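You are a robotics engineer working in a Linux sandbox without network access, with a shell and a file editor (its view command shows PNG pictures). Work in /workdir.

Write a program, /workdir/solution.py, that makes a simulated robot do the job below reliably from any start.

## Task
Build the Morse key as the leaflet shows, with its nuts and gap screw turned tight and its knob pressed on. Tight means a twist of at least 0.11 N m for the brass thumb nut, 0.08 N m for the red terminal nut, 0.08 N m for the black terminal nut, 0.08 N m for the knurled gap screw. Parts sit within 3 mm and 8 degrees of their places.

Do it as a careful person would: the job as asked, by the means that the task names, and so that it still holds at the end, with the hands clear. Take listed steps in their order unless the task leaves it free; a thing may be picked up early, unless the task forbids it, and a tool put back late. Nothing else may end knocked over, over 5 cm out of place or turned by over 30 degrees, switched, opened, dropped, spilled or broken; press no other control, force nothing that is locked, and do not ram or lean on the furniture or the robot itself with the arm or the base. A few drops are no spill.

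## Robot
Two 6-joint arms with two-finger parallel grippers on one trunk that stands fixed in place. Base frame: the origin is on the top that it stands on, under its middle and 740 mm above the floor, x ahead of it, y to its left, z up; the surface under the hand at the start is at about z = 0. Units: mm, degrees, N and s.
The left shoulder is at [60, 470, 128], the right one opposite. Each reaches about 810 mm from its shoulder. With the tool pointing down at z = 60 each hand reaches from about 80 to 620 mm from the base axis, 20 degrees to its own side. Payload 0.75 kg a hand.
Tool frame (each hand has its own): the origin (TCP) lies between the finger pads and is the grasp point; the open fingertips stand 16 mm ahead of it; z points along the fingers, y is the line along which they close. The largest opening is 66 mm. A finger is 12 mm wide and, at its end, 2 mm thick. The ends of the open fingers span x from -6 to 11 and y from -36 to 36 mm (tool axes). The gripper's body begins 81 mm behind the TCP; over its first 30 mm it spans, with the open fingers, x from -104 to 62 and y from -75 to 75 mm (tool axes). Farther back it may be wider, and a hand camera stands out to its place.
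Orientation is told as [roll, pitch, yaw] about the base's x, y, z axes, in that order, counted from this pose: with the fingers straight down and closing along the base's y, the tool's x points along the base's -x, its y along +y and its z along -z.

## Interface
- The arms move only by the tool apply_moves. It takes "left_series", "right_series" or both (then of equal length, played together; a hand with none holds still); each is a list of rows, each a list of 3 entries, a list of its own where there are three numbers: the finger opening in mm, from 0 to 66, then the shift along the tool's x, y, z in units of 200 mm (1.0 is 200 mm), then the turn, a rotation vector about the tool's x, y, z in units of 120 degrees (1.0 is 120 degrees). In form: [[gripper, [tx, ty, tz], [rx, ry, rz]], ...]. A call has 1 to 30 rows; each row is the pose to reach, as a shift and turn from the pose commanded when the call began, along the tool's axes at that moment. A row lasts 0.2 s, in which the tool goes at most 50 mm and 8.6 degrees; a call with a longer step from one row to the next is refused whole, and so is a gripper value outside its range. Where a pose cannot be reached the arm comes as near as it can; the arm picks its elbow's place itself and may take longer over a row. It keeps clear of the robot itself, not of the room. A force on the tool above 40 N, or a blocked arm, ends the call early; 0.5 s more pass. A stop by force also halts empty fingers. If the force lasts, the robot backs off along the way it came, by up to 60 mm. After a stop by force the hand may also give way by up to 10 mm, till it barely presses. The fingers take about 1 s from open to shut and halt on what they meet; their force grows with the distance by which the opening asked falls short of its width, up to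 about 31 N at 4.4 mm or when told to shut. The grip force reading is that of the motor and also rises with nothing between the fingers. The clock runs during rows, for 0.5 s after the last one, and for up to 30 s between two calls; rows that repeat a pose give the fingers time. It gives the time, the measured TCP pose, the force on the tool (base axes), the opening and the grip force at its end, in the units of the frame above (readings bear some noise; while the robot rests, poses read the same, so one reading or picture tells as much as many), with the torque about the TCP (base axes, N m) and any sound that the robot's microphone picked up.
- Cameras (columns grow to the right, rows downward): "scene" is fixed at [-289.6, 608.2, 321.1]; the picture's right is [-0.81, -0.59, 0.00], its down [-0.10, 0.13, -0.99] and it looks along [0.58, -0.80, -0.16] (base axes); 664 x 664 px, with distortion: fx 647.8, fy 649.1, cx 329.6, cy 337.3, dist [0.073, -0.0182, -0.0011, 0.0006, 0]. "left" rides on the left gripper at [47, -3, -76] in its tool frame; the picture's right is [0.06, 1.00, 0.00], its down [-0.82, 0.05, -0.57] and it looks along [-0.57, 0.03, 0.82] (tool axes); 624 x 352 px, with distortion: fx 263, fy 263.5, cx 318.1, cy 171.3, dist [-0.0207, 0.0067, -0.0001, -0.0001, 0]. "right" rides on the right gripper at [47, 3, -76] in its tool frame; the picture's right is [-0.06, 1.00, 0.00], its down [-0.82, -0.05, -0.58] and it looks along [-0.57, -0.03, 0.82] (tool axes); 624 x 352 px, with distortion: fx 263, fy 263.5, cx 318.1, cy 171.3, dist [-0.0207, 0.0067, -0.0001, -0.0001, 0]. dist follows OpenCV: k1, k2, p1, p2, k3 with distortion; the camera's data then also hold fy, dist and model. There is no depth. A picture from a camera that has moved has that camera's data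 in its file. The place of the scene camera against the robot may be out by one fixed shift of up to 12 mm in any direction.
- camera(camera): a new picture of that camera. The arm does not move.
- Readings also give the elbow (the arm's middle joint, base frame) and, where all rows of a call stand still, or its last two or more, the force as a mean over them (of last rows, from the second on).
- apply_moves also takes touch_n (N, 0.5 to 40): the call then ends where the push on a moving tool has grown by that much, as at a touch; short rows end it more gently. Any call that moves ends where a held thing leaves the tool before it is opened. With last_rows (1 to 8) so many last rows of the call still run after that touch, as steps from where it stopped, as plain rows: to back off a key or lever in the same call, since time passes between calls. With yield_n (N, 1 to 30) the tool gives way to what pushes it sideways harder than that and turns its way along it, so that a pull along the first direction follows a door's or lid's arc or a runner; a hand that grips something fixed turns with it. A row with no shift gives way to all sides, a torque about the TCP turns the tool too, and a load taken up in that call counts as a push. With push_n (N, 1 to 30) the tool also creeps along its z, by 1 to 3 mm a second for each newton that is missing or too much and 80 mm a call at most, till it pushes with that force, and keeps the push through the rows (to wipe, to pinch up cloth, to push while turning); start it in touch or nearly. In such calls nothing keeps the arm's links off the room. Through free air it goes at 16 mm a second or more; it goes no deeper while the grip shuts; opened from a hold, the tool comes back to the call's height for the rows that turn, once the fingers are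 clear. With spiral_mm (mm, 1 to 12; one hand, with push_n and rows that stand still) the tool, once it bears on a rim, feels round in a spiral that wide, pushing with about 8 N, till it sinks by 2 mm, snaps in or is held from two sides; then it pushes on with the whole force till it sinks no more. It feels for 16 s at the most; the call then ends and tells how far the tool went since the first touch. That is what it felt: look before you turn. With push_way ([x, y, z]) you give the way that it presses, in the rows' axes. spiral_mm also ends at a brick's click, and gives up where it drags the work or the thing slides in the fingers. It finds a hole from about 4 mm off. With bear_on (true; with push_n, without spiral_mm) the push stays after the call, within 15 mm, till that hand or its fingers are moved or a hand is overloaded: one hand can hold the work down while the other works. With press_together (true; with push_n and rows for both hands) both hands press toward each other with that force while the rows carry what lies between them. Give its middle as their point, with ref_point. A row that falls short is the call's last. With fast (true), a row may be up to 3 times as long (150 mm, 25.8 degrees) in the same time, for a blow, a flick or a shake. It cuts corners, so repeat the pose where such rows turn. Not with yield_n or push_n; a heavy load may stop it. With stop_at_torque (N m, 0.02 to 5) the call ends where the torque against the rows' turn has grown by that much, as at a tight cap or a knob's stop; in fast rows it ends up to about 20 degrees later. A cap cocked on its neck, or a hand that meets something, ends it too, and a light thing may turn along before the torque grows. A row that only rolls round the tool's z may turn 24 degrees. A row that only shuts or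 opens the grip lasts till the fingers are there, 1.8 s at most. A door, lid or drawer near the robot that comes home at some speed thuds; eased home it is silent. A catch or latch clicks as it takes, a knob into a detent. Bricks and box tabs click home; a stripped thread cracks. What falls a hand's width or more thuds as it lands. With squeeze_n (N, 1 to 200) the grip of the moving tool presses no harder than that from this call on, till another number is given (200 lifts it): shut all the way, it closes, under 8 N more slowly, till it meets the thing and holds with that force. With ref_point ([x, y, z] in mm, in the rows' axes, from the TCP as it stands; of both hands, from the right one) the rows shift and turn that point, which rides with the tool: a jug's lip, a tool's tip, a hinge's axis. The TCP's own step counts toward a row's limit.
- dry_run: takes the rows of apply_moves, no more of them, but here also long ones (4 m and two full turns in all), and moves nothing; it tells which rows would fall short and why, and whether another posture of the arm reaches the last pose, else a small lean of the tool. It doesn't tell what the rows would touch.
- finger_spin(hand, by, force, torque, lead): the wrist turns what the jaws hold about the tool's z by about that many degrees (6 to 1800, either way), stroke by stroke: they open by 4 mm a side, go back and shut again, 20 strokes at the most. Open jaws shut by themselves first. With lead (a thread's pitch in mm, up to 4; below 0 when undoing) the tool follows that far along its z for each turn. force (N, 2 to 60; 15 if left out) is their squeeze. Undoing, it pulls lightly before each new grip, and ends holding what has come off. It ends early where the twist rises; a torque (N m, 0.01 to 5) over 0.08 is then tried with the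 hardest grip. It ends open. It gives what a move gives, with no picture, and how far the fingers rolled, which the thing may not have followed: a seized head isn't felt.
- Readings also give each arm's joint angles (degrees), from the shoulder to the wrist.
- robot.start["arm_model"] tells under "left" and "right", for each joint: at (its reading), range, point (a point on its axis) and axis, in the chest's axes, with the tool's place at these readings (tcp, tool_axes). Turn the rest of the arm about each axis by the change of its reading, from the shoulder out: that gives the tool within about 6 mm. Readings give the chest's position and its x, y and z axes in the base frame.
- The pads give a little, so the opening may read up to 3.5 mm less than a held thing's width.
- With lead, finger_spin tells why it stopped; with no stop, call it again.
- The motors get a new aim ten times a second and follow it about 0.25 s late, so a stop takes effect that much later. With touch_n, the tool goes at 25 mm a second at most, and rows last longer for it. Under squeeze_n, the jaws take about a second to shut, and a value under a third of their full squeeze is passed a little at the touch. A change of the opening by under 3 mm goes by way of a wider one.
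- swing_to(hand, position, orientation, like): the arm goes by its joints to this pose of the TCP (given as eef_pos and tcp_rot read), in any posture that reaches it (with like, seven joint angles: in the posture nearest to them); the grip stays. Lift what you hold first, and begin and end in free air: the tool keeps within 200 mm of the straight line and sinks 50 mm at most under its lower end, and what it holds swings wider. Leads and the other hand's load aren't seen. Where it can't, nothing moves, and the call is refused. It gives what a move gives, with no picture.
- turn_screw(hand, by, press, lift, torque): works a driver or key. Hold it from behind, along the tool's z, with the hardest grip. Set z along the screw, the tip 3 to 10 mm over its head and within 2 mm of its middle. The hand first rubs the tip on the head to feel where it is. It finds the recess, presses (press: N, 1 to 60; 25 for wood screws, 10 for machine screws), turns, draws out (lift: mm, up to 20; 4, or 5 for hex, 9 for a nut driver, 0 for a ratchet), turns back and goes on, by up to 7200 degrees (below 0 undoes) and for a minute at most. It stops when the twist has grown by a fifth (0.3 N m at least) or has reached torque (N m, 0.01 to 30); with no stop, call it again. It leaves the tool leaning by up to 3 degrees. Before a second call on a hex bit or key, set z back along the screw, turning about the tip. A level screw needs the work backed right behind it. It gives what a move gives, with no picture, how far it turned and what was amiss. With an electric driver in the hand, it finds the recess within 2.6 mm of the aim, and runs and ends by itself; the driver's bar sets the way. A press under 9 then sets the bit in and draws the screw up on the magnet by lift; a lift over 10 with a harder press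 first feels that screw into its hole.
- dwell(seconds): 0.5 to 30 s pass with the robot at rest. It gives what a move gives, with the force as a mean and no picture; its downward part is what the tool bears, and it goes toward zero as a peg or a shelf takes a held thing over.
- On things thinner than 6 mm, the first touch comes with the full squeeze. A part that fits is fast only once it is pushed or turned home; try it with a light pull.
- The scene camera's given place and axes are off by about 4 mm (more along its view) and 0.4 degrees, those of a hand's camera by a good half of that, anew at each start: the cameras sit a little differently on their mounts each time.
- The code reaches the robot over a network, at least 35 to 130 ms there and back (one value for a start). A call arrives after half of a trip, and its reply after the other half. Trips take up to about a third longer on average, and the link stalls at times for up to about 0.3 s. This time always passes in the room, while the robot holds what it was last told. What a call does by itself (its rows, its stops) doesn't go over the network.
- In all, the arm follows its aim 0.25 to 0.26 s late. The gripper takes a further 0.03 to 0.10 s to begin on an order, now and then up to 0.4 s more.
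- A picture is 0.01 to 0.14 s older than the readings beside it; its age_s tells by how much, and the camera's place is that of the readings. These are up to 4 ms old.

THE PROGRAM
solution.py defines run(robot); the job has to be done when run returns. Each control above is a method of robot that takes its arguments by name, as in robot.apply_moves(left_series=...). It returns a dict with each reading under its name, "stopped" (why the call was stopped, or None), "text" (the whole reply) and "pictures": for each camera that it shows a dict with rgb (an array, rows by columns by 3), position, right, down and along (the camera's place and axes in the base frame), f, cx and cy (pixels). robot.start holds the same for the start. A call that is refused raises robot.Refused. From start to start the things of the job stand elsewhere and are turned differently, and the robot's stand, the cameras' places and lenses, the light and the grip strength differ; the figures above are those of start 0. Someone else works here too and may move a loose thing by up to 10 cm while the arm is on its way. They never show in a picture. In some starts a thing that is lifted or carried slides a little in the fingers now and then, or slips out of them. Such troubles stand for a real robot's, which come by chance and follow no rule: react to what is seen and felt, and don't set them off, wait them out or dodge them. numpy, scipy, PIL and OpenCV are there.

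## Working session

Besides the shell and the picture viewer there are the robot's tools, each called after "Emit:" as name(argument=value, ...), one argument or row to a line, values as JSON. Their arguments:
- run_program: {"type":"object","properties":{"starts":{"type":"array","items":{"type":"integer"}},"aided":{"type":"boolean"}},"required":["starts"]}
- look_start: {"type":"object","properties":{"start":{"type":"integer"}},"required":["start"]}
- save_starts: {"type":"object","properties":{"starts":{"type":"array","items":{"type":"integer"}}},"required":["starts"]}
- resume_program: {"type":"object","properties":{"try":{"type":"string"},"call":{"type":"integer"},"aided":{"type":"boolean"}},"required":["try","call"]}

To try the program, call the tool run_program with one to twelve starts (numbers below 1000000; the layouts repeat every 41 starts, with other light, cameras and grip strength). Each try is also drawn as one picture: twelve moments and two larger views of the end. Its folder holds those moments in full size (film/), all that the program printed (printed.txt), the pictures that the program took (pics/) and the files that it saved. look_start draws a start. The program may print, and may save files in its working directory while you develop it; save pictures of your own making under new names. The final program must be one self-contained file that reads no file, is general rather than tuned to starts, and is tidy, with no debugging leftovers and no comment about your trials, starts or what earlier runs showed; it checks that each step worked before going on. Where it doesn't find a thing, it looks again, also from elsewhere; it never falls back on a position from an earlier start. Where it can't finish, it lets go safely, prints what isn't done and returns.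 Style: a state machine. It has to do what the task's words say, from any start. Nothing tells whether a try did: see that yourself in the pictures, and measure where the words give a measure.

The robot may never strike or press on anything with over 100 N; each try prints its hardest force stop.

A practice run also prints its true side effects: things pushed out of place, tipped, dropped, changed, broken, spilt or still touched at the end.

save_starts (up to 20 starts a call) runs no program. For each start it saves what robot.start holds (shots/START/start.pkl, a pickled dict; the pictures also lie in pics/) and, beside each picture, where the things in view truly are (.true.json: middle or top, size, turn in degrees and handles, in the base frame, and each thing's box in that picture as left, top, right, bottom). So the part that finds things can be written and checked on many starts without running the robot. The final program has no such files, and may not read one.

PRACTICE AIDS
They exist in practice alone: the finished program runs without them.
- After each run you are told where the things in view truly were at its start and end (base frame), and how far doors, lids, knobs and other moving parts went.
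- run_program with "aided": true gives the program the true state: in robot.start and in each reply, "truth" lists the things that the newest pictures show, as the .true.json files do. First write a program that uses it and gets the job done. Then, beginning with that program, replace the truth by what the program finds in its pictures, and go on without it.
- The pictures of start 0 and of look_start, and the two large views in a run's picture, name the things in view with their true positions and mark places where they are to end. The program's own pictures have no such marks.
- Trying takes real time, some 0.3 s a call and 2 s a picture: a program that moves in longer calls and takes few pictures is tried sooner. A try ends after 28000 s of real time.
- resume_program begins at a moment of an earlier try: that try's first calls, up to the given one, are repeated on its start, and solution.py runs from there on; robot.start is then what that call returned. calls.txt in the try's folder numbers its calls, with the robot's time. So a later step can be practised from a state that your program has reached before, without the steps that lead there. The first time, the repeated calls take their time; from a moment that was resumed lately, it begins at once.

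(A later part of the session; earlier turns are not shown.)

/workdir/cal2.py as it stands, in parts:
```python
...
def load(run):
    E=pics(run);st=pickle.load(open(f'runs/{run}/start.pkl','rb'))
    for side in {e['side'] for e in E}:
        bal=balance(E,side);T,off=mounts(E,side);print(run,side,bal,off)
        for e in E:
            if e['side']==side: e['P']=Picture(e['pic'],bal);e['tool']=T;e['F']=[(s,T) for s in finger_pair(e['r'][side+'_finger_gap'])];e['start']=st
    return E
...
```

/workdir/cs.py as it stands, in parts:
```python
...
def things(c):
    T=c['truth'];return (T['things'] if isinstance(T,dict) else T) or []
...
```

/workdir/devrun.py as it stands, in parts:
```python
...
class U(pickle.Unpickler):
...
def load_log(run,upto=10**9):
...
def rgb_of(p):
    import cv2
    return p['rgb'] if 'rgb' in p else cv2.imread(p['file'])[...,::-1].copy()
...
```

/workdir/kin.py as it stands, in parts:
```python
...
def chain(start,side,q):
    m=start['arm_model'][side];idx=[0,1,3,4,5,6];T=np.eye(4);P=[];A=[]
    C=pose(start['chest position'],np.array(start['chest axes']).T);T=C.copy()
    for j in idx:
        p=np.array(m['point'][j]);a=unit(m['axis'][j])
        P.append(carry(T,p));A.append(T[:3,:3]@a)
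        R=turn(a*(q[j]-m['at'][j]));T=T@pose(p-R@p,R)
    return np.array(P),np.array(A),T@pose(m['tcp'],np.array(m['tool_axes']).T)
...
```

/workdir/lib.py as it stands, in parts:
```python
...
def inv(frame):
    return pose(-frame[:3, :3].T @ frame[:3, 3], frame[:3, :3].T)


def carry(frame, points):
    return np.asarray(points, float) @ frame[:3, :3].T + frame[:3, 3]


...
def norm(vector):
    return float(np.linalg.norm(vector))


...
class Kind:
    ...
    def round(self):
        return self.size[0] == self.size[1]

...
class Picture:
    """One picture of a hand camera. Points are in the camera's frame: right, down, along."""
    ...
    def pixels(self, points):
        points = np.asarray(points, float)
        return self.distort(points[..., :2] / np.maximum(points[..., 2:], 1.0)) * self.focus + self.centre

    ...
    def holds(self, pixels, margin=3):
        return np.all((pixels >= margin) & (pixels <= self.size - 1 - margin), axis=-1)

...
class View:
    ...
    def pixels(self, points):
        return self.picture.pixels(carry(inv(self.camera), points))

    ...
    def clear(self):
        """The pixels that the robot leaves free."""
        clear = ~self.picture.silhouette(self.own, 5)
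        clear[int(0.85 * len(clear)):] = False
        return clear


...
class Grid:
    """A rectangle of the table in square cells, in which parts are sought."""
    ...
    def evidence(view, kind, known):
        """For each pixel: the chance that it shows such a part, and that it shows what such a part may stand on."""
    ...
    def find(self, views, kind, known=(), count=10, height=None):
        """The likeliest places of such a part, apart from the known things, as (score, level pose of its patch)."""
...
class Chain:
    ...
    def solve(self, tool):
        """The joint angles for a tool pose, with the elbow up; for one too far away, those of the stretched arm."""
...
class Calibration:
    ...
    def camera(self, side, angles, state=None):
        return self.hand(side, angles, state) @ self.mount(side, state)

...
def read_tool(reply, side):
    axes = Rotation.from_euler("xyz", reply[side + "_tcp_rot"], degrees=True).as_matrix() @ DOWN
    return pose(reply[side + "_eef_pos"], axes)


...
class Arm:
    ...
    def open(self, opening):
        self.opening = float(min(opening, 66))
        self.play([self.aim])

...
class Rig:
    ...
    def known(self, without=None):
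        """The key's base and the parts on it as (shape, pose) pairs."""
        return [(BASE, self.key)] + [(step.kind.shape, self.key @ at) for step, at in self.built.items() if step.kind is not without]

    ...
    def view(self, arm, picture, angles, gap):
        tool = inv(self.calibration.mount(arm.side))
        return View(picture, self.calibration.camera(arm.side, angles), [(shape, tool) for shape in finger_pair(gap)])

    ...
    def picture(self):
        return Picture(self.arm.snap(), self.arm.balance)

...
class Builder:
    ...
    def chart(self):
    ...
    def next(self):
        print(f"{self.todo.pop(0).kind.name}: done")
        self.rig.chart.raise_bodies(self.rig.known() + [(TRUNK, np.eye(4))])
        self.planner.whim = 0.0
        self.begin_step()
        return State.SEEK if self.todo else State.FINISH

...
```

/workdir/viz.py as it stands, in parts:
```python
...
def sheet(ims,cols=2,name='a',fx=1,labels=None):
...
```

```bash
cd /workdir; sed -n 290,540p src/70_machine.py; cat dv.py
```

```text
        return State.SEEK

    def holding(self):
        return self.held is not None and abs(self.rig.arm.gap - self.held.kind.width) < 4.0

    def carried(self):
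        at = self.rig.arm.hand @ self.held.at
        return [(self.held.kind.shape_at(at), at)]

    def seen_in_hand(self, view):
        """The held part in the hand's frame as this view shows it; it may have slid in the fingers."""
        hand = self.rig.arm.hand
        firm, slid = (Part(self.held.kind, hand @ self.held.at, turned_spread(self.held.doubt + more, hand)).seen(view, self.rig.known())
                      for more in (0, spread_of([2.5, 0, 2.5, 0, 6, 0])))
        part = slid if slid.score > max(firm.score, 0) + 4 else firm
        return Part(part.kind, inv(hand) @ part.at, self.held.doubt, part.score) if part.score > 0 else self.held

    def let_go(self, opening):
        self.rig.arm.push(-2)
        self.held = None
        self.rig.arm.open(opening)
        self.rig.arm.rise(50)

    def set_down(self):
        rig, arm, kind = self.rig, self.rig.arm, self.held.kind
        at = self.planner.setting_down(arm, kind, inv(self.held.at))
        hand = at @ inv(self.held.at)
        rig.travel(shifted(hand, 20 * UP))
        if not self.holding():
            return State.RECOVER
        arm.settle(shifted(hand, 8 * UP), self.held.at[:3, 3], 2.0, 3)
        arm.bear_down(hand, self.held.at[:3, 3], 2.5, 4.0, 2.0)
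        self.let_go(kind.width + 17)
        self.expect_at(carry(at, [0, 0, kind.middle]))
        return State.SEEK

    # putting in

    def goal(self, spin, height):
        """The hand's pose that has the held part over its seat, with its underside at this height over the base's foot."""
        seat = self.rig.seat(self.step) @ level_pose((0, 0, height - self.step.seat[2]), spin)
        return seat @ inv(self.held.at)

    def height(self):
        return carry(inv(self.rig.key) @ self.rig.arm.hand, self.held.at[:3, 3])[2]

    def look_at_key(self, carried=()):
        """A near look, which must show the base about where it is thought to be."""
        view = self.rig.look(carried)
        if self.rig.key_quality is not None and self.rig.key_quality < 0.15:
            self.base_known = False
            raise Halted("the base isn't where it was")
        if self.step.on_lever or self.placed:
            self.rig.follow_lever(view, carried)
        return view

    def take_aim(self):
        self.held = self.seen_in_hand(self.look_at_key(self.carried()))

    def insert(self):
        rig, arm, step = self.rig, self.rig.arm, self.step
        spin = self.planner.seating(arm, step.kind, rig.seat(step), rig.key, inv(self.held.at))[1]
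        rig.travel(self.goal(spin, step.entry + 20))
        if not self.holding():
            return State.RECOVER
        self.take_aim()
        for _ in range(2):
            miss = offset(arm.hand, self.goal(spin, step.entry + 20))
            if norm(miss[:2]) > 9 or miss[2] > 12 or norm(miss[3:5]) > 3:
                arm.lower_to(self.goal(spin, step.entry + 20))
                self.take_aim()
        arm.settle(self.goal(spin, step.entry + 8), self.held.at[:3, 3], 1.0, 4)
        self.take_aim()
        if not self.slide_on(spin):
            self.set_back("it didn't go in")
            self.misses += 1
            arm.push(-2)
            arm.rise(60)
            return State.INSERT if self.misses < 2 + (not step.kind.steady) and self.held.score > 0 else State.SET_DOWN
        self.placed, self.misses = True, 0
        self.let_go(release_gap(step.kind))
        self.fastened = step.kind is knob and rig.snapped
        return State.CHECK

    def slide_on(self, spin):
        """Lower the held part on its pin or into its hole, stirring it where it sticks; tells whether it went in."""
        arm, step, point = self.rig.arm, self.step, self.held.at[:3, 3]
        depth, home = step.entry - step.gives - step.slides_to, self.goal(spin, step.slides_to)
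        arm.settle(self.goal(spin, step.entry + 3), point, 0.5, 7)
        arm.bear_down(self.goal(spin, step.entry + step.gives / 3), point, 3.0, 2.0)
        for radius in (1.4, 2.0, 2.6) if step.gives else ():
            arm.stir(home, point, radius + 0.3 * self.misses)
        arm.bear_down(home, point, 3.0, 3.0, 1.0)
        for radius in (0.9,) if step.gives else (0.9, 1.5, 2.1, 2.7, 3.4):
            if self.height() > step.slides_to + min(3.0, 0.4 * depth):
                arm.stir(home, point, radius)
                arm.bear_down(home, point, 2.5 + radius / 2, 3.0, 1.0 + radius / 2)
        self.rig.calibration.loosen_key(1.0)
        return self.height() < step.slides_to + max(3.0, 0.5 * depth) and norm(arm.miss(home, point)[:2]) < 4

    def press(self):
        rig, step = self.rig, self.step
        arm = self.hover(step.slides_to + KNOB_HEIGHT + 25, 66)
        top = self.astride(step.slides_to + KNOB_HEIGHT, THUMB)
        arm.shut(200)
        arm.settle(shifted(top, 10 * UP), THUMB, 1.0, 4)
        arm.settle(shifted(top, 4 * UP), THUMB, 0.7, 5)
        arm.bear_down(shifted(top, -8 * UP), THUMB, 3.0, 3.0)
        for force in range(6, 25, 2):
            if rig.snapped or norm(arm.miss(top, THUMB)[:2]) > 7:
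                break
            arm.push(force)
        arm.push(0)
        arm.rise(45)
        arm.open(66)
        self.fastened = rig.snapped
        if not self.fastened:
            self.set_back("it wasn't heard to snap on")
            self.misses += 1
        return State.CHECK

    def seen_seated(self):
        """The part as a new look shows it near its seat, and its offset from where it should now be."""
        rig, step = self.rig, self.step
        view = self.look_at_key()
        expected = shifted(rig.seat(step), UP * (0 if self.fastened else step.slides_to - step.seat[2]))
        doubt = spread_of([1.5, 1.5, 2, 3, 3, 0.1 if step.kind.round else 2])
        near, far = (Part(step.kind, expected, scale * doubt).seen(view, rig.known()) for scale in (1, 9))
        part = far if far.score > max(near.score, 2) + 6 and far.quality > 1.4 * near.quality + 0.05 else near
        if step.kind is stud:
            part = reconsidered([view], part, rig.chart, rig.known(), 3)
        return part, offset(expected, part.at)

    def check(self):
        rig, step = self.rig, self.step
        self.part, miss = self.seen_seated()
        for aside in (70, -70):
            if self.part.score < 2:
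                self.hover(step.entry + 60, 66, aside)
                self.part, miss = self.seen_seated()
        absent = self.part.score < 2
        if self.fastened:
            if step.spin_tips and not absent and miss[2] > 3.2 and self.setbacks < 3:
                self.set_back("it isn't all the way down")
                self.fastened = False
                return State.TIGHTEN
        elif step.spin_tips and not absent and norm(miss[:2]) < 6 and self.part.tilt < 25:
            return State.TIGHTEN
        elif absent or norm(miss[:2]) > 4 or miss[2] > max(3.5, 0.6 * (step.entry - step.slides_to)) or self.part.tilt > 14:
            self.set_back("it didn't stay in its place")
            self.placed = self.fresh = False
            self.expect_at(self.part.middle)
            return State.SEEK if absent else State.GRASP
        elif step.kind is knob and self.misses < 4:
            return State.PRESS
        elif step.kind is knob:
            self.unsure.append(knob.name)
        rig.built[step] = inv(rig.key) @ (self.part.at if step.kind is lever else rig.seat(step))
        return State.NEXT

    # screwing down

    def astride(self, height, point=TIP, yaw=None):
        """The upright hand with a point of it on the seat's axis, at this height over the base's foot."""
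        axes = hand_axes(heading(-self.rig.arm.hand[:3, 0]) if yaw is None else yaw)
        return pose(self.rig.seat(self.step)[:3, 3] + UP * (height - self.step.seat[2]) - axes @ point, axes)

    def hover(self, height, opening, aside=0):
        """Bring the nearer hand over the seat, facing the base, and measure where it is."""
        rig = self.rig
        place = rig.seat(self.step)[:3, 3]
        arm = rig.use(rig.nearest(place))
        rig.travel(arm.over(self.astride(height, yaw=heading(rig.key[:3, 3] - place) + aside), 0), opening)
        self.look_at_key()
        return arm

    def tighten(self):
        step, opening = self.step, release_gap(self.step.kind)
        arm = self.hover(step.spin_tips + 40, opening)
        snug = False
        for _ in range(14):
            too_high = -arm.miss(self.astride(step.spin_tips), TIP)[2]
            if too_high < -3:
                arm.rise(25)
            arm.roll(-30 if snug else -150)
            if not -3 <= too_high < 12:
                arm.lower_to(self.astride(step.spin_tips + 14))
                arm.settle(self.astride(step.spin_tips + 3), TIP, 1.0, 4)
            arm.settle(self.astride(step.spin_tips), TIP, 0.7, 5)
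            arm.shut(200)
            if abs(arm.gap - step.kind.width) > 4:
                self.set_back("it isn't between the fingers")
                self.misses += 1
                break
            self.fastened = snug and arm.roll(30, 3.0, stop_at_torque=self.TIGHT)
            if self.fastened:
                break
            snug = arm.roll(150, stop_at_torque=self.SNUG)
            arm.open(opening)
        self.rig.calibration.loosen_key(1.5)
        arm.open(opening)
        arm.rise(50)
        if self.misses > 2:
            self.placed, self.fresh, self.misses = False, False, 0
            self.expect_at(self.part.middle)
        return self.resume()

    # going on and giving up

    def next(self):
        print(f"{self.todo.pop(0).kind.name}: done")
        self.rig.chart.raise_bodies(self.rig.known() + [(TRUNK, np.eye(4))])
        self.planner.whim = 0.0
        self.begin_step()
        return State.SEEK if self.todo else State.FINISH

    def recover(self):
        arm = self.rig.arm
        if self.held is not None:
            arm.shut(self.SQUEEZE)
            if not self.holding():
                self.set_back("it has left the fingers")
                self.held, self.fresh = None, False
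                self.expect_at(np.append(arm.hand[:2, 3], BOARD_TOP))
        if self.held is None and arm.opening == 0:
            arm.open(release_gap(self.step.kind))
        arm.rise(60)
        for other in self.rig.arms:
            if other.adrift:
                other.resync()
        return self.resume()

    def finish(self):
        try:
            if self.holding():
                self.set_down()
            elif self.rig.arm.opening == 0:
                self.rig.arm.open(45)
            for arm in sorted(self.rig.arms, key=lambda arm: arm is not self.rig.arm):
                self.rig.park(arm)
        except (Halted, self.refused) as trouble:
            print(f"The hands couldn't be taken away: {trouble}")
        undone = self.unsure + [step.kind.name for step in self.todo]
        print("Not done: " + ", ".join(undone) if undone else "The Morse key is built.")
        return State.DONE


def run(robot):
    Builder(robot).run()
"dev wrapper: logs, overlays, checkpoints"
import sys,os,pickle,time,traceback,zlib
sys.path.insert(0,'/workdir')
import lib
from lib import *
from devrun import Rec,P,U
np.set_printoptions(precision=1,suppress=True,linewidth=200)
KN=dict(stud=stud,spring=spring,thumb=thumb_nut,gap=gap_screw,knob=knob,red=red_nut,black=black_nut,disc=disc,lever=lever,bridge=bridge)
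G=dict(rec=None,b=None,outs=[],pic=None,quiet=0)
def log(*a): print(*a,flush=True)
def truth(kind,near):
    T=G['rec'].truth
    if not T: return ''
    T=T['things'] if isinstance(T,dict) else T
    T=[t for t in T if any(k in t['name'] and K is kind for k,K in KN.items()) and 'morse' not in t['name']]
    if not T: return 'true:none'
    t=min(T,key=lambda t:norm(np.array(t['centre'][:2])-near[:2]));return f"true {t['centre']} z0 {t['foot_top_z'][0]} tilt {t['tilt']} yaw {t['yaw']}"
def flush():
    if G['pic'] is not None:
        n,p=G['pic'];im=cv2.resize(np.uint8(p.rgb.clip(0,255)),None,fx=2,fy=2,interpolation=cv2.INTER_CUBIC)
        for o,c in G['outs']:
            for x,y in o.pixels*2+.5: cv2.circle(im,(int(round(x)),int(round(y))),0,c,-1)
        cv2.imwrite(f'v{n:04d}.jpg',im[...,::-1],[1,92])
    G['pic']=None;G['outs']=[]
def hook(cls,name):
    def deco(f):
        old=getattr(cls,name);setattr(cls,name,lambda *a,**k:f(old,*a,**k))
    return deco
@hook(Rig,'picture')
def _(old,s):
    flush();p=old(s);G['pic']=(G['rec'].n,p);return p
@hook(Rig,'fit_key')
def _(old,s,p,*a):
    at=s.key_in_camera(s.calibration.state);f=old(s,p,*a)
    if f.length: G['outs'].append((f.outline,(0,255,255)))
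    G.setdefault('bq',[]).append(f'q{f.quality:.2f} n{f.length:.0f} {offset(at,f.at)[:3]}');return f
@hook(Rig,'learn_key')
def _(old,s,*a):
    G['bq']=[];old(s,*a);log(f'  [{G["rec"].n}] base',G['bq'][0],('-> '+G['bq'][-1]) if f'q{s.key_quality or 0:.2f}'!=G['bq'][0][:5] and s.key_quality else '')
@hook(Arm,'push')
def _(old,s,f): old(s,f);log(f'  push {f} z {s.hand[2,3]:.1f}',short(s))
@hook(View,'fit')
def _(old,s,shape,*a):
    f=old(s,shape,*a);G['last']=f
    if f.length and not G['quiet']: G['outs'].append((f.outline,(255,0,255)))
    return f
@hook(Part,'seen')
def _(old,s,view,known):
    p=old(s,view,known)
    if not G['quiet']:
        if G.get('cases'): G['cases'][-1]['fits'].append((s.at,s.doubt,p.at,p.score))
        o=inv(G['b'].rig.key)@p.at;c=carry(p.at,[0,0,np.ptp(p.kind.shape.points[:,2])/2])
        log(f'  [{G["rec"].n}] seen s{p.score:.0f} q{G["last"].quality:.2f} d',offset(s.at,p.at)[:5],'c',c,f'tilt {p.tilt:.0f}',('key '+str(o[:3,3])) if abs(o[0,3])<100 and abs(o[1,3])<46 else '',truth(p.kind,c))
    return p
@hook(lib,'identify')
def _(old,view,kind,*a):
    G['quiet']+=1;p,m=old(view,kind,*a);G['quiet']-=1;c=carry(p.at,[0,0,np.ptp(kind.shape.points[:,2])/2])
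    log(f'  [{G["rec"].n}] identify {kind.name} s{m:.0f} c',c,f'tilt {p.tilt:.0f} head {heading(p.at[:3,2] if p.tilt>45 else p.at[:3,0]):.0f}',truth(kind,c))
    f=view.fit(*p.body,spread_of([.01]*6),a[-1]);return p,m
@hook(Rig,'follow_lever')
def _(old,s,*a):
    G['last']=None;old(s,*a)
    for st,at in s.built.items():
        if st.kind is lever: log(f'  lever q{G["last"].quality:.2f} n{G["last"].length:.0f}',at[:3,3],turn_vector(at))
@hook(Planner,'picking')
def _(old,s,part,*a):
    t=time.process_time();arm,grip,op=r=old(s,part,*a)
    if arm: h=part.at@grip;log(f'  plan {arm.side} yaw {heading(-h[:3,0]):.0f} lean {lean_of(h):.0f} grip {lean_of(grip):.0f} open {op:.0f} cost {s.strain(arm,h,op,True):.1f} joints',arm.calibration.angles(arm.side,h).round(),f'{time.process_time()-t:.1f}s')
    return r
@hook(Planner,'dragging')
def _(old,s,part):
    arm,h,way=r=old(s,part)
    if arm: log(f'  DRAG {arm.side} yaw {heading(-h[:3,0]):.0f} lean {lean_of(h):.0f} way',way,'top',carry(h,THUMB));G.setdefault('sb',[]).append(f'{G["rec"].n}:DRAG')
    return r
@hook(Planner,'extracting')
def _(old,s,part):
    arm,h,op=r=old(s,part)
    if arm: log(f'  EXTRACT {arm.side} yaw {heading(-h[:3,0]):.0f} lean {lean_of(h):.0f} open {op:.0f} cost {s.strain(arm,h,op,True):.1f}');G.setdefault('sb',[]).append(f'{G["rec"].n}:EXTRACT')
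    return r
@hook(Planner,'setting_down')
def _(old,s,arm,kind,grip):
    at=old(s,arm,kind,grip);h=at@grip;log('  set down at',at[:3,3],f'tilt {angle_between(at[:3,2],UP):.0f} lean {lean_of(h):.0f} cost {s.strain(arm,h,kind.width+17,True):.1f}',arm.calibration.angles(arm.side,h).round());return at
def short(a): return f"P{a.pressing:.0f} lead {a.lead:.0f} tilt {norm(offset(a.hand,G.get('goal',a.hand))[3:5]):.1f}"
for nm in('settle','bear_down'):
    @hook(Arm,nm)
    def _(old,s,hand,point,*a,nm=nm):
        G['goal']=hand;n=G['rec'].n;old(s,hand,point,*a);log(f'  [{G["rec"].n}] {nm} x{G["rec"].n-n} miss',s.miss(hand,point),short(s),f'{s.side[0]}{s.angles[2]:.0f}')
@hook(Arm,'stir')
def _(old,s,h,p,r): old(s,h,p,r);log(f'  stir {r} h {G["b"].height():.1f} miss',s.miss(h,p)[:2],short(s))
@hook(Arm,'shut')
def _(old,s,q): old(s,q);log(f'  [{G["rec"].n}] shut gap {s.gap}')
@hook(Arm,'roll')
def _(old,s,to,*a,**k):
    r=old(s,to,*a,**k)
    if k: log(f'  [{G["rec"].n}] roll {k["stop_at_torque"]} stop {r} at {s.angles[5]:.0f} gap {s.gap} Tz {G["rec"].log[-2 if r else -1][2][s.side+"_wrist_torque"][2]} tips',carry(inv(G['b'].rig.key)@s.hand,TIP))
    return r
@hook(Arm,'note')
def _(old,s,reply):
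    for l in reply.get('text','').splitlines():
        if 'heard' in l: log('  ##',l)
    return old(s,reply)
@hook(Builder,'set_back')
def _(old,s,why,*a,**k):
    G.setdefault('sb',[]).append(f'{G["rec"].n}:{why[:46]}');old(s,why,*a,**k)
@hook(lib,'reconsidered')
def _(old,views,part,*a):
    G['quiet']+=1;p=old(views,part,*a);G['quiet']-=1
    if p is not part: log(f'  RECONSIDERED tilt {part.tilt:.0f} -> {p.tilt:.0f} head {heading(p.at[:3,2]):.0f} s{p.score:.0f}')
    return p
@hook(Rig,'look')
def _(old,s,*a):
    v=old(s,*a);b=G['b'];arm=s.arm
    G.setdefault('cases',[]).append(dict(n=G['rec'].n,state=G.get('state'),shot=len(G['rec'].log)-1,side=arm.side,bal=arm.balance,cam=v.camera,gap=arm.gap,tool=v.own[0][1],key=s.key,hand=arm.hand,
        step=STEPS.index(b.step),built=[(STEPS.index(k),at) for k,at in s.built.items()],truth=G['rec'].truth,fits=[],held=b.held is not None,fastened=b.fastened))
    return v
def now(): return next((r['time'] for _,_,r in reversed(G['rec'].log) if r.get('time') is not None),0)
def start_no(): return int(os.getcwd().split('start')[-1].split('_')[0].split('/')[0])
def toss(b):
    "let the held part fall on the way to its seat"
    rig,arm=b.rig,b.rig.arm;rng=np.random.default_rng(G['rec'].n);here=rig.aloft(arm.hand,TRAVEL_HEIGHT);way=(rig.seat(b.step)-here)[:3,3]*[1,1,0]
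    a=shifted(here,way*rng.uniform(0,.4));arm.move(here,a);arm.opening=min(arm.gap+12,66.)
    arm.play(arm.chain.line(arm.aim,arm.calibration.angles(arm.side,shifted(a,unit(way)*45)),15.),rests=1);log('  TOSSED at',a[:3,3].round());G.setdefault('sb',[]).append(f'{G["rec"].n}:TOSS')
    return State.RECOVER
def final(rec):
    T=rec.truth;T=(T['things'] if isinstance(T,dict) else T) or []
    return T
def main(robot,resume=None,patch=None,until=None,tosses=(),most=None):
    tosses=list(tosses)
    if most: Builder.MOST_STATES=most
    out=sys.stdout;sys.stdout=open('log.txt','w');rec=G['rec']=Rec(robot,resume[1] if resume else 0);trail=[]
    try:
        if resume:
            u=U(open(f'/workdir/runs/{resume[0]}/ck_{resume[1]}.pkl','rb'));u.robot=rec;b,state=u.load();b.refused=robot.Refused
            for k,v in dict(fumbles=0,drags=0,unsure=[]).items(): b.__dict__.setdefault(k,v)
            b.rig.sounds=[]
            if not hasattr(b.rig.chart,'label'): b.rig.chart.label=b.rig.chart.find_label()
            for a in b.rig.arms: a.sounds=b.rig.sounds
        else: b,state=Builder(rec),State.SURVEY
        G['b']=b
        if patch: state=patch(b,state) or state
        while state is not State.DONE:
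            name=b.step.kind.name if b.todo else '-'
            log(f'[{rec.n}] t={now():.0f} {name}: {state.name}');trail.append(name.split()[0][:3].upper()+':' if state is State.SEEK and b.states==0 else '');trail.append(state.name[:3].lower()+' ' if state.name not in('NEXT',) else '')
            if state.name in('SEEK','INSERT','TIGHTEN','SET_DOWN','CHECK') and b.planner:
                keep=b.shots,b.refused;b.shots,b.refused=[],None;save(b,state,rec.n);b.shots,b.refused=keep
            if state is State.SURVEY or state is State.CHART: pass
            G['state']=state.name
            if state is State.INSERT and STEPS.index(b.step) in tosses:
                tosses.remove(STEPS.index(b.step))
                try: state=toss(b)
                except (Halted,b.refused): state=State.RECOVER
                continue
            state=b.advance(state)
            if state is State.SEEK and trail[-1]=='cha ': log('  sightings',{k.name[:9]:[(round(s,2),*a[:2,3].astype(int).tolist()) for s,a in v[:2]] for k,v in b.sightings.items()})
            if until and until(b,state): break
    except Exception: traceback.print_exc(file=sys.stdout);traceback.print_exc(file=out)
    finally:
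        flush();sys.stdout=out
        for _,_,r in rec.log[1:]: r.pop('truth',None) if 'pictures' not in r else None
        rec.save();pickle.dump(G.get('cases',[]),open('cases.pkl','wb'));txt=''.join(trail).replace('see gra ins che ','ok ').replace('tig che ','T ')+f' t={now():.0f} cpu={time.process_time():.0f} left {len(b.todo)}'
        open('sum.txt','w').write(txt+'\n  '+' | '.join(G.get('sb',[]))+'\n');print(f'left {len(b.todo)}')
class PP(P):
    def persistent_id(s,o):
        if isinstance(o,Rec): return 'robot'
        if isinstance(o,Step): return ('step',STEPS.index(o))
        if isinstance(o,Kind): return next((('kind',k) for k,v in vars(lib).items() if v is o),None)
def persistent_load(s,i): return s.robot if i=='robot' else STEPS[i[1]] if i[0]=='step' else getattr(lib,i[1])
U.persistent_load=persistent_load
def save(b,state,n):
    ch=b.rig.chart;PP(open(f'ck_{n}.pkl','wb')).dump((b,state))
def probe(tag):
    "a picture only for its truth"
    b=G['b']
    if not G.get('probe') or G.get('state')!='INSERT' or STEPS.index(b.step) not in G['probe'] or b.held is None: return
    arm=b.rig.arm;arm.snap();T={t['name']:t for t in final(G['rec'])};base=T.get('key base')
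    if not base: return
    M=inv(level_pose((*base['centre'][:2],9),base['yaw']));me=inv(b.rig.key)@arm.hand@b.held.at
    out=[f"{n[-6:]} {carry(M,t['centre'])} tilt {t['tilt']} z {t['foot_top_z']}" for n,t in T.items() if n=='key lever' or any(k in n and K is b.step.kind for k,K in KN.items()) and norm(np.array(t['centre'][:2])-b.rig.seat(b.step)[:2,3])<20]
    log(f'    TRUE {tag}',' | '.join(out),'| me',carry(me,[0,0,np.ptp(b.step.kind.shape.points[:,2])/2]),'tip',me[:3,3],'seat',(inv(b.rig.key)@b.rig.seat(b.step))[:2,3])
for nm in('settle','bear_down','stir'):
    @hook(Arm,nm)
    def _(old,s,*a,nm=nm): old(s,*a);probe(nm)
```

```bash
cd /workdir; ls runs/042* | head -20; ls -d runs/042*/* | head -20; cat t24.py | head -50; cat cs.py | head -60; cat devrun.py | head -60
```

```text
runs/042_start293:
calls.txt
cases.pkl
ck_1007.pkl
ck_101.pkl
ck_119.pkl
ck_138.pkl
ck_147.pkl
ck_170.pkl
ck_185.pkl
ck_186.pkl
ck_201.pkl
ck_222.pkl
ck_223.pkl
ck_239.pkl
ck_261.pkl
ck_262.pkl
ck_275.pkl
ck_295.pkl
ck_296.pkl
runs/042_start293/calls.txt
runs/042_start293/cases.pkl
runs/042_start293/ck_1007.pkl
runs/042_start293/ck_101.pkl
runs/042_start293/ck_119.pkl
runs/042_start293/ck_138.pkl
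runs/042_start293/ck_147.pkl
runs/042_start293/ck_170.pkl
runs/042_start293/ck_185.pkl
runs/042_start293/ck_186.pkl
runs/042_start293/ck_201.pkl
runs/042_start293/ck_222.pkl
runs/042_start293/ck_223.pkl
runs/042_start293/ck_239.pkl
runs/042_start293/ck_261.pkl
runs/042_start293/ck_262.pkl
runs/042_start293/ck_275.pkl
runs/042_start293/ck_295.pkl
runs/042_start293/ck_296.pkl
runs/042_start293/ck_389.pkl
import glob,dv,viz
from lib import *
ims=[];lab=[]
for d in sorted(glob.glob('runs/038_*'))+sorted(glob.glob('runs/030_*'))[:4]:
    f=min(glob.glob(d+'/ck_*.pkl'),key=lambda f:int(f.split('_')[-1][:-4]));u=dv.U(open(f,'rb'));u.robot=None;b,s=u.load();ch=b.rig.chart
    m=ch.find_label();im=np.dstack([ch.clutter*255,m*200+(ch.inside>0)*50,ch.ground*1.5]).astype(np.uint8)[::-1,::-1]
    ims.append(im);lab.append(d[-6:])
viz.sheet(ims,3,labels=lab)
"helpers for stored cases"
import pickle,glob,numpy as np
import lib
from lib import *
from devrun import rgb_of,load_log
np.set_printoptions(precision=1,suppress=True,linewidth=200)
KN=dict(stud=stud,spring=spring,thumb=thumb_nut,gap=gap_screw,knob=knob,red=red_nut,black=black_nut,disc=disc,lever=lever,bridge=bridge)
def cases(pat='0*'):
    for f in sorted(glob.glob(f'/workdir/runs/{pat}/cases.pkl')):
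        C=pickle.load(open(f,'rb'));run=f.split('/')[-2]
        if C and isinstance(C[0]['shot'],int):
            L=load_log(run)
            for c in C: c.update(run=run,shot=L[c['shot']][2]['pictures'][c['side']])
        yield from C
def view_of(c): return View(Picture(dict(c['shot'],rgb=rgb_of(c['shot'])),c['bal']),c['cam'],[(s,c['tool']) for s in finger_pair(c['gap'])])
def known_of(c): return [(BASE,c['key'])]+[(STEPS[i].kind.shape,c['key']@at) for i,at in c['built']]
def things(c):
    T=c['truth'];return (T['things'] if isinstance(T,dict) else T) or []
def true_of(c,kind,near):
    "true centre in the program's frame, tilt, yaw"
    base=[t for t in things(c) if t['name']=='key base']
    M=c['key']@inv(level_pose((*base[0]['centre'][:2],9),base[0]['yaw']) if base else level_pose((349,-60,9),-90))
    T=[(carry(M,t['centre']),t['tilt'],t['yaw']) for t in things(c) if any(k in t['name'] and K is kind for k,K in KN.items()) and 'morse' not in t['name']]
    return min(T,key=lambda t:norm(t[0]-near)) if T else None
def centre(kind,at): return carry(at,[0,0,np.ptp(kind.shape.points[:,2])/2])
def overlay(v,items,known=(),box=None,fx=3,pad=25):
    "items: (shape, pose, colour)"
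    im=cv2.resize(np.uint8(v.picture.rgb.clip(0,255)),None,fx=fx,fy=fx,interpolation=cv2.INTER_CUBIC);P=[]
    for shape,at,col in items:
        o=Outline(v.picture,shape,inv(v.camera)@at,v.own+v.framed(known),2.0);P.append(o.pixels)
        for x,y in (o.pixels+.5)*fx-.5: cv2.circle(im,(int(round(x)),int(round(y))),0,col,-1)
    P=np.vstack(P) if P else None
    if box is None: box=[*(P.min(0)-pad).clip(0),*(P.max(0)+pad)] if len(P) else [0,0,624,352]
    b=(np.array(box)*fx).astype(int);return im[b[1]:b[3],b[0]:b[2]]
def case(start,n): return [c for c in cases(f'*_start{start}') if c['n']==n][-1]
"dev helpers: recording robot, checkpoints"
import pickle,os,sys,time,numpy as np
np.set_printoptions(precision=2,suppress=True,linewidth=170)
class Rec:
    def __init__(s,robot,n=0): s.r=robot;s.start=robot.start;s.Refused=robot.Refused;s.log=[('start',{},robot.start)];s.n=n;s.truth=robot.start.get('truth')
    def __getattr__(s,name):
        if name.startswith('__'): raise AttributeError(name)
        f=getattr(s.r,name)
        def call(**k):
            s.n+=1
            r=f(**k);s.log.append((name,k,dict(r,pictures={c:{a:b for a,b in p.items() if a!='rgb'} for c,p in r['pictures'].items()}) if r.get('pictures') else r))
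            if r.get('truth'): s.truth=r['truth']
            return r
        return call
    def save(s): pickle.dump(s.log,open('log.pkl','wb'))
class P(pickle.Pickler):
    def persistent_id(s,o): return 'robot' if isinstance(o,Rec) else None
class U(pickle.Unpickler):
    def persistent_load(s,i): return s.robot
def checkpoint(obj,rec,tag=''):
    P(open(f'ck_{rec.n}.pkl','wb')).dump(obj);print(f'[ck {rec.n} {tag} t={rec.log[-1][2].get("time")}]')
def restore(path,rec):
    u=U(open(path,'rb'));u.robot=rec;return u.load()

def load_log(run,upto=10**9):
    import cv2,glob
    L=pickle.load(open(f'/workdir/runs/{run}/log.pkl','rb'))
    files=sorted(glob.glob(f'/workdir/runs/{run}/pics/*.png'),key=lambda f:int(f.split('/')[-1].split('_')[0]));files=[f for f in files if not f.split('/')[-1].startswith('000')]
    k=0
    for n,(nm,_,r) in enumerate(L):
        for c,p in (r.get('pictures') or {}).items():
            if n==0: p.setdefault('file',f'/workdir/runs/{run}/pics/000_{c}.png')
            elif k<len(files): p['file']=files[k];k+=1
    return L
def rgb_of(p):
    import cv2
    return p['rgb'] if 'rgb' in p else cv2.imread(p['file'])[...,::-1].copy()
class Replay:
    "gives the logged replies in order"
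    class Refused(Exception): pass
    class End(BaseException): pass
    def __init__(s,L,n=0): s.L=L;s.n=n;s.start=L[0][2];s.truth=None
    def __getattr__(s,name):
        if name.startswith('__'): raise AttributeError(name)
        def call(**k):
            s.n+=1
            if s.n>=len(s.L) or s.L[s.n][0]!=name: raise s.End()
            r=s.L[s.n][2];s.truth=r.get('truth') or s.truth
            return dict(r,pictures={c:dict(p,rgb=rgb_of(p)) for c,p in r['pictures'].items()}) if r.get('pictures') else r
        return call
```

```bash
cd /workdir; export OMP_NUM_THREADS=1 OPENBLAS_NUM_THREADS=1; grep -n "gap screw\|sightings" runs/042_start309/log.txt | cut -c1-260 | head -70; cat t20.py | head -40; cat viz.py | head -30
```

```text
10:  sightings {'coil spri': [(0.72, 222, -28), (0.46, 412, 266)], 'contact s': [(0.82, 118, -126), (0.46, 222, -114)], 'lever': [(0.71, 486, -62), (0.37, 564, -156)], 'bridge': [(0.91, 422, 126), (0.41, 570, 154)], 'brass thu': [(0.85, 478, 120), (0.83, 250, 
47:  [86] identify gap screw s1 c [ 110.6 -126.3    7.1] tilt 73 head 35 true [539.0, -69.0, 16.0] z0 0.0 tilt 0 yaw -178.0
56:  [91] identify gap screw s3 c [ 113.  -127.7    7.1] tilt 73 head 26 true [539.0, -69.0, 16.0] z0 0.0 tilt 0 yaw -178.0
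319:[449] t=660 gap screw: SEEK
321:  [451] identify gap screw s3 c [ 322.4 -368.9    7.1] tilt 73 head 94 true [539.0, -69.0, 16.0] z0 0.0 tilt 0 yaw -178.0
322:  [451] identify gap screw s4 c [ 285.  -354.3    7.2] tilt 73 head -25 true [539.0, -69.0, 16.0] z0 0.0 tilt 0 yaw -178.0
323:[451] t=664 gap screw: GRASP
330:[456] t=678 gap screw: GRASP
334:gap screw: it is gone
335:[459] t=687 gap screw: SEEK
337:  [461] identify gap screw s2 c [ 315.  -354.     6.9] tilt 73 head -27 true [539.0, -69.0, 16.0] z0 0.0 tilt 0 yaw -178.0
338:  [461] identify gap screw s5 c [ 286.4 -353.7    7.1] tilt 73 head -29 true [539.0, -69.0, 16.0] z0 0.0 tilt 0 yaw -178.0
339:[461] t=690 gap screw: GRASP
346:[466] t=703 gap screw: GRASP
350:gap screw: it is gone
351:[469] t=712 gap screw: SEEK
353:  [471] identify gap screw s1 c [ 317.  -369.5    8.5] tilt 90 head 62 true [539.0, -69.0, 16.0] z0 0.0 tilt 0 yaw -178.0
354:  [471] identify gap screw s4 c [ 285.2 -354.3    7. ] tilt 73 head -26 true [539.0, -69.0, 16.0] z0 0.0 tilt 0 yaw -178.0
355:[471] t=716 gap screw: GRASP
362:[476] t=728 gap screw: GRASP
371:gap screw: the fingers didn't close on it
372:[487] t=748 gap screw: SEEK
373:[487] t=748 gap screw: SEEK
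375:  [490] identify gap screw s-8 c [ 55.6 140.7   7. ] tilt 73 head 62 true [539.0, -69.0, 16.0] z0 0.0 tilt 0 yaw -178.0
376:gap screw: not at the place where it was seen
377:[490] t=756 gap screw: SURVEY
378:[520] t=785 gap screw: CHART
379:  sightings {'gap screw': [(0.36, 222, -32), (0.32, 220, -118)], 'finger di': [(0.9, 452, -238), (0.04, 234, -354)], 'knob': [(0.78, 234, -354), (0.18, 532, -68)], 'black ter': [(0.78, 488, -192), (0.26, 382, -434)], 'red termi': [(0.72, 294, -376), (0.14,
380:[520] t=785 gap screw: SEEK
382:  [523] identify gap screw s1 c [222.9 -32.2  16.2] tilt 73 head 91 true [539.0, -69.0, 16.0] z0 0.0 tilt 0 yaw -178.0
383:  [523] identify gap screw s3 c [222.8 -65.3  17.6] tilt 90 head 89 true [539.0, -69.0, 16.0] z0 0.0 tilt 0 yaw -178.0
384:  [523] identify gap screw s-2 c [225.7 -32.3  16.3] tilt 73 head 88 true [539.0, -69.0, 16.0] z0 0.0 tilt 0 yaw -178.0
385:[523] t=796 gap screw: GRASP
394:gap screw: the fingers didn't close on it
395:[539] t=825 gap screw: SEEK
396:[539] t=825 gap screw: SEEK
398:  [542] identify gap screw s3 c [ 213.3 -113.5   16. ] tilt 73 head 0 true [539.0, -69.0, 16.0] z0 0.0 tilt 0 yaw -178.0
399:  [542] identify gap screw s-0 c [ 223.2 -104.1   16.1] tilt 73 head 93 true [539.0, -69.0, 16.0] z0 0.0 tilt 0 yaw -178.0
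400:  [542] identify gap screw s1 c [222.5 -83.1  17.7] tilt 90 head 90 true [539.0, -69.0, 16.0] z0 0.0 tilt 0 yaw -178.0
401:  [542] identify gap screw s1 c [ 213.4 -112.7   15.8] tilt 73 head -2 true [539.0, -69.0, 16.0] z0 0.0 tilt 0 yaw -178.0
402:[542] t=834 gap screw: GRASP
407:[545] t=845 gap screw: GRASP
414:[550] t=856 gap screw: GRASP
423:gap screw: the fingers didn't close on it
424:[563] t=877 gap screw: SEEK
425:[563] t=877 gap screw: SEEK
426:[563] t=877 gap screw: SEEK
428:  [566] identify gap screw s-5 c [312.1   8.2  24.9] tilt 180 head -107 true [539.0, -69.0, 16.0] z0 0.0 tilt 0 yaw -178.0
429:  [566] identify gap screw s-6 c [310.4   6.6  24.9] tilt 180 head -150 true [539.0, -69.0, 16.0] z0 0.0 tilt 0 yaw -178.0
430:gap screw: not at the place where it was seen
431:[566] t=884 gap screw: SEEK
433:  [569] identify gap screw s2 c [223.3 -32.6  16.1] tilt 73 head 91 true [539.0, -69.0, 16.0] z0 0.0 tilt 0 yaw -178.0
434:  [569] identify gap screw s-11 c [228.4 -12.2  24.8] tilt 0 head -0 true [539.0, -69.0, 16.0] z0 0.0 tilt 0 yaw -178.0
435:[569] t=892 gap screw: GRASP
440:[573] t=906 gap screw: GRASP
445:[577] t=920 gap screw: GRASP
450:[580] t=929 gap screw: GRASP
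459:gap screw: the fingers didn't close on it
460:[592] t=952 gap screw: SEEK
461:[592] t=952 gap screw: SEEK
463:  [595] identify gap screw s-2 c [ 390.3 -152.    24.8] tilt 180 head -80 true [539.0, -69.0, 16.0] z0 0.0 tilt 0 yaw -178.0
464:gap screw: not at the place where it was seen
465:[595] t=959 gap screw: SEEK
467:  [597] identify gap screw s-11 c [ 512.4 -234.6   24.9] tilt 0 head 0 true [539.0, -69.0, 16.0] z0 0.0 tilt 0 yaw -178.0
468:gap screw: not at the place where it was seen
469:[597] t=963 gap screw: SURVEY
470:[627] t=992 gap screw: CHART
471:  sightings {'gap screw': [(0.27, 342, -98), (0.27, 246, -328)], 'finger di': [(0.86, 450, -242), (0.3, 96, 372)], 'knob': [(0.62, 236, -360), (0.34, 38, 352)], 'black ter': [(0.71, 488, -192), (0.45, 30, 360)], 'red termi': [(0.65, 296, -376), (0.37, 292,
472:[627] t=992 gap screw: SEEK
474:  [629] identify gap screw s-9 c [332.  -82.8  46.1] tilt 0 head -0 true [539.0, -69.0, 16.0] z0 0.0 tilt 0 yaw -178.0
import dv,glob,viz
from lib import *
ims=[];lab=[]
for d in sorted(glob.glob('runs/035_*')+glob.glob('runs/031_*'))[:10]:
    f=sorted(glob.glob(d+'/ck_*.pkl'),key=lambda f:int(f.split('_')[-1][:-4]))[0]
    u=dv.U(open(f,'rb'));u.robot=None;b,s=u.load();c=b.rig.chart
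    im=np.dstack([c.ground*1.5+60*(c.ground>9),c.clutter*160,(c.inside>0)*90+100*(c.ground>=75)]).clip(0,255).astype(np.uint8)
    for k,v in b.sightings.items():
        for sc,at in v:
            if sc>.15: i,j=c.cells(at[:3,3]);cv2.circle(im,(int(j),int(i)),int(2+sc*5),(255,255,255),1)
    ims.append(im[::-1,::-1]);lab.append(d[5:])
viz.sheet(ims,3,labels=lab)
import cv2,pickle,numpy as np
def pics(run): return [e for e in pickle.load(open(f'/workdir/runs/{run}/log.pkl','rb')) if e['kind']=='pic']
def sheet(ims,cols=2,name='a',fx=1,labels=None):
    ims=[np.ascontiguousarray(i) for i in ims]
    if fx!=1: ims=[cv2.resize(i,None,fx=fx,fy=fx,interpolation=cv2.INTER_CUBIC if fx>1 else cv2.INTER_AREA) for i in ims]
    else: ims=[i.copy() for i in ims]
    if labels is not None:
        for i,l in zip(ims,labels): cv2.putText(i,str(l),(4,14),0,.5,(255,255,0),1,cv2.LINE_AA)
    h=max(i.shape[0] for i in ims);w=max(i.shape[1] for i in ims)
    ims=[np.pad(i,((0,h-i.shape[0]),(0,w-i.shape[1]),(0,0))) for i in ims]
    while len(ims)%cols: ims.append(ims[0]*0)
    cv2.imwrite(f'/workdir/pics/{name}.png',np.vstack([np.hstack(ims[i:i+cols]) for i in range(0,len(ims),cols)])[...,::-1])
```

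```bash
cd /workdir; export OMP_NUM_THREADS=1 OPENBLAS_NUM_THREADS=1; cat > sv.py <<'E'
"surveys of stored runs"
import re,glob,dv,viz
from lib import *
from devrun import load_log,rgb_of
import cs
def ck(run,n):
    fs=sorted(glob.glob(f'/workdir/runs/{run}/ck_*.pkl'),key=lambda f:int(f.split('_')[-1][:-4]))
    f=next((f for f in fs if int(f.split('_')[-1][:-4])>=n),fs[-1]);u=dv.U(open(f,'rb'));u.robot=None;return u.load()[0]
def surveys(run):
    st=[(int(m[1]),m[2]) for m in (re.match(r'\[(\d+)\] t=\d+ .*: (\w+)$',l) for l in open(f'/workdir/runs/{run}/log.txt')) if m]
    L=load_log(run)
    for (a,s),(z,_) in zip(st,st[1:]):
        if s!='SURVEY': continue
        b=ck(run,z);arms={x.side:x for x in b.rig.arms};views=[];T={}
        for n in range(a+1,z+1):
            r=L[n][2]
            if L[n][0]!='camera': continue
            (side,p),=r['pictures'].items();arm=arms[side];prev=L[n-1][2]
            views.append(b.rig.view(arm,Picture(dict(p,rgb=rgb_of(p)),arm.balance),arm.chain.solve(read_tool(prev,side)),prev[side+'_finger_gap']))
            for t in cs.things(r|{'truth':r.get('truth')}): T[t['name']]=t
        yield a,b,views,T
E
cat > t25.py <<'E'
from sv import *
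ims=[]
for a,b,views,T in surveys('042_start309'):
    t=T['knurled gap screw'] if 'knurled gap screw' in T else [v for k,v in T.items() if 'gap' in k][0]
    c=np.array(t['centre']);print(a,c,[(round(s,2),*at[:2,3].astype(int).tolist()) for s,at in b.rig.chart.find(views,gap_screw,b.rig.known())][:6])
    row=[]
    for v in views:
        p=v.pixels(c)
        if v.picture.holds(p,10) and carry(inv(v.camera),c)[2]>0 and v.clear[int(p[1]),int(p[0])]:
            im=np.pad(np.uint8(v.picture.rgb.clip(0,255)),((40,40),(40,40),(0,0)))[int(p[1]):int(p[1])+80,int(p[0]):int(p[0])+80]
            ev=np.pad(np.uint8(255*Grid.evidence(v,gap_screw,b.rig.known())[...,[0,1,1]].clip(0,1)*[1,0,.4]),((40,40),(40,40),(0,0)))[int(p[1]):int(p[1])+80,int(p[0]):int(p[0])+80]
            row.append((norm(c-v.camera[:3,3]),np.vstack([im,ev])))
    row=[r for _,r in sorted(row,key=lambda r:r[0])][:4];ims+=row+[row[0]*0]*(4-len(row))
viz.sheet(ims,8,fx=2.2)
E
python3 t25.py 2>&1 | tail -12 | cut -c1-250
```

```text
0 [539. -69.  16.] [(0.75, 118, -130), (0.42, 474, -192), (0.37, 416, -534), (0.35, 220, -32), (0.29, 286, -342), (0.29, 60, 158)]
490 [539. -69.  16.] [(0.47, 478, -192), (0.36, 222, -32), (0.32, 220, -118), (0.27, 212, -538), (0.27, 222, -50), (0.26, 310, 8)]
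597 [539. -69.  16.] [(0.39, 482, -186), (0.27, 342, -98), (0.27, 246, -328), (0.27, 306, -360), (0.26, 390, -150), (0.26, 540, -66)]
662 [539. -69.  16.] [(0.42, 90, 322), (0.4, 222, -48), (0.37, 228, -130), (0.37, 480, -198), (0.32, 222, -72), (0.28, 342, -98)]
773 [539. -69.  16.] [(0.47, 222, -116), (0.45, 480, -190), (0.39, 540, -68), (0.37, 342, -98), (0.37, 218, -34), (0.37, 378, -66)]
```

View /workdir/pics/a.png

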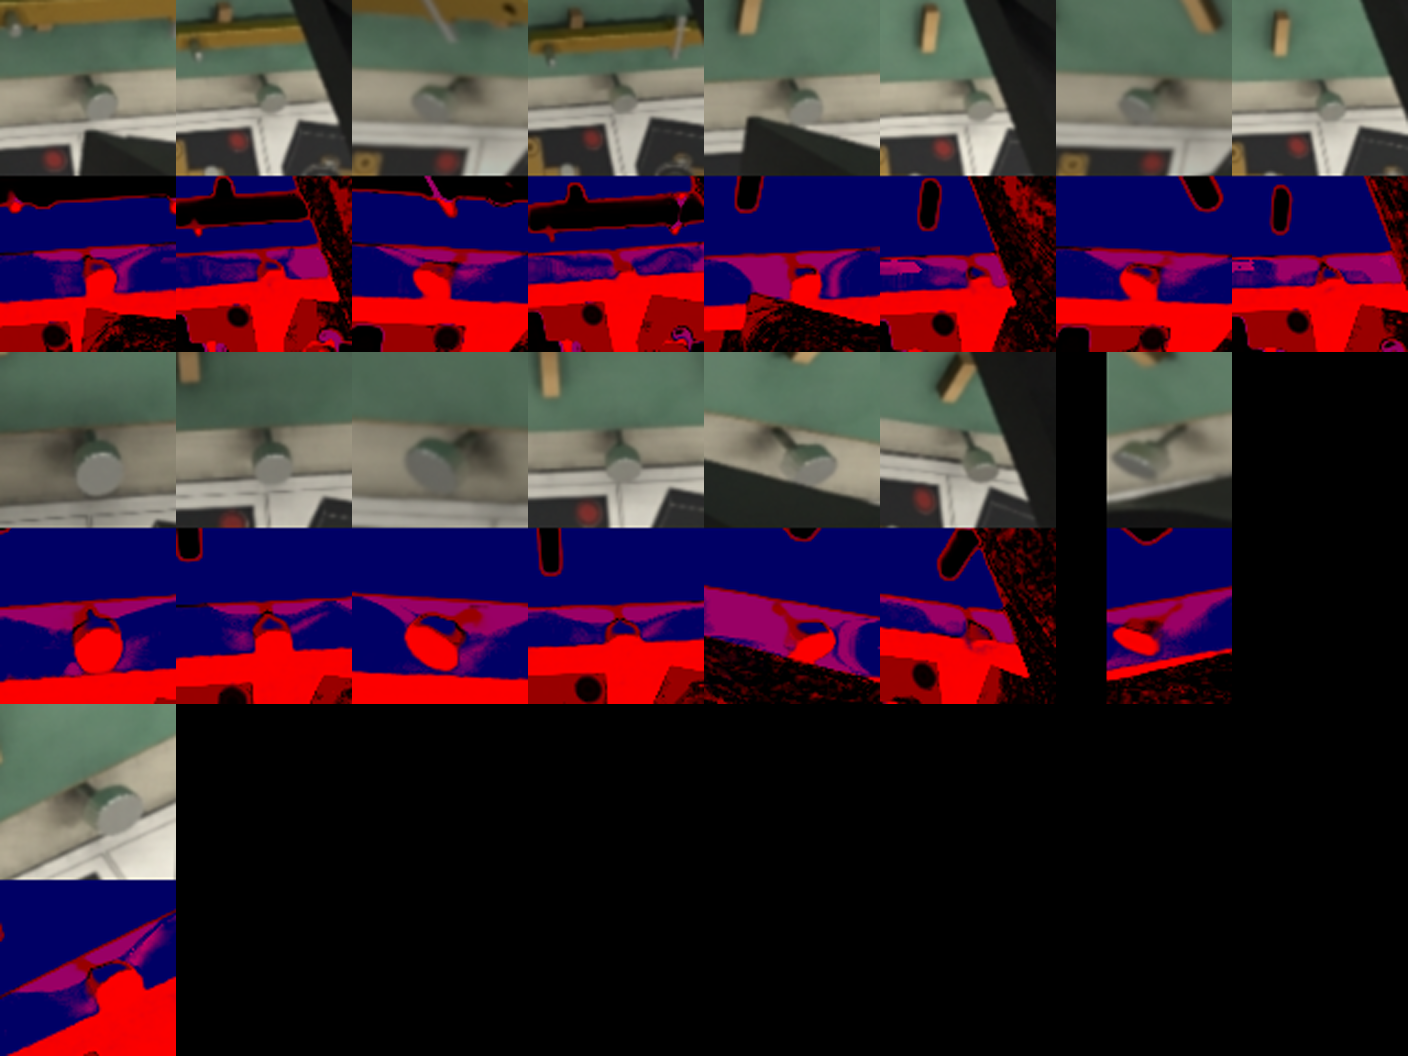

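```bash
cd /workdir; export OMP_NUM_THREADS=1 OPENBLAS_NUM_THREADS=1; ls runs | awk -F_ '{print $1}' | uniq -c | tr '\n' ' '; cat gh.py | head -30; df -h /workdir /tmp | cut -c1-80; free -g | head -2
```

```text
      1 004       1 005       2 006       1 007       1 008       1 009       1 010       1 011       1 012       1 013       1 014       1 015       1 016       1 017       1 018       1 019       1 020       1 021       1 022       1 023       1 024       2 025      10 026       2 027       2 028      12 029       8 030       6 031       1 032       1 033       8 034       4 035       1 036       1 037       8 038       1 039       1 040       1 041      10 042 import glob,re,collections,numpy as np
R=collections.defaultdict(list);G=collections.defaultdict(list)
for f in sorted(glob.glob('/workdir/runs/0[23]*/log.txt')):
    if f.split('/')[3]<'029': continue
    want=None;best={}
    for l in open(f):
        m=re.match(r'\[\d+\] t=\d+ (.*): (\w+)',l)
        if m: want=m[1]
        m=re.search(r'\[(\d+)\] identify (.*) s(-?\d+) c \[(.*?)\] tilt (\d+) head \S+ (true.*)?',l)
        if m and m[2]==want:
            c=np.array(m[4].split(),float);t=re.search(r'true \[(.*?)\]',m[6] or '')
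            d=np.linalg.norm(c[:2]-np.array(t[1].split(','),float)[:2]) if t else 99
            if d<10: best[want,m[1]]=max(best.get((want,m[1]),-99),int(m[3]))
            elif d>25: G[want].append((int(m[3]),int(c[0]),int(c[1])))
    for (k,_),v in best.items(): R[k].append(v)
for k in R: print(k,'true',sorted(R[k])[:12],len(R[k]),'\n    ghosts',sorted(G[k])[::-1][:9],len(G[k]))
Filesystem      Size  Used Avail Use% Mounted on
/dev/vda        252G   20G   63G  24% /
/dev/vda        252G   20G   63G  24% /
               total        used        free      shared  buff/cache   available
Mem:               3           0           3           0           0           3
```

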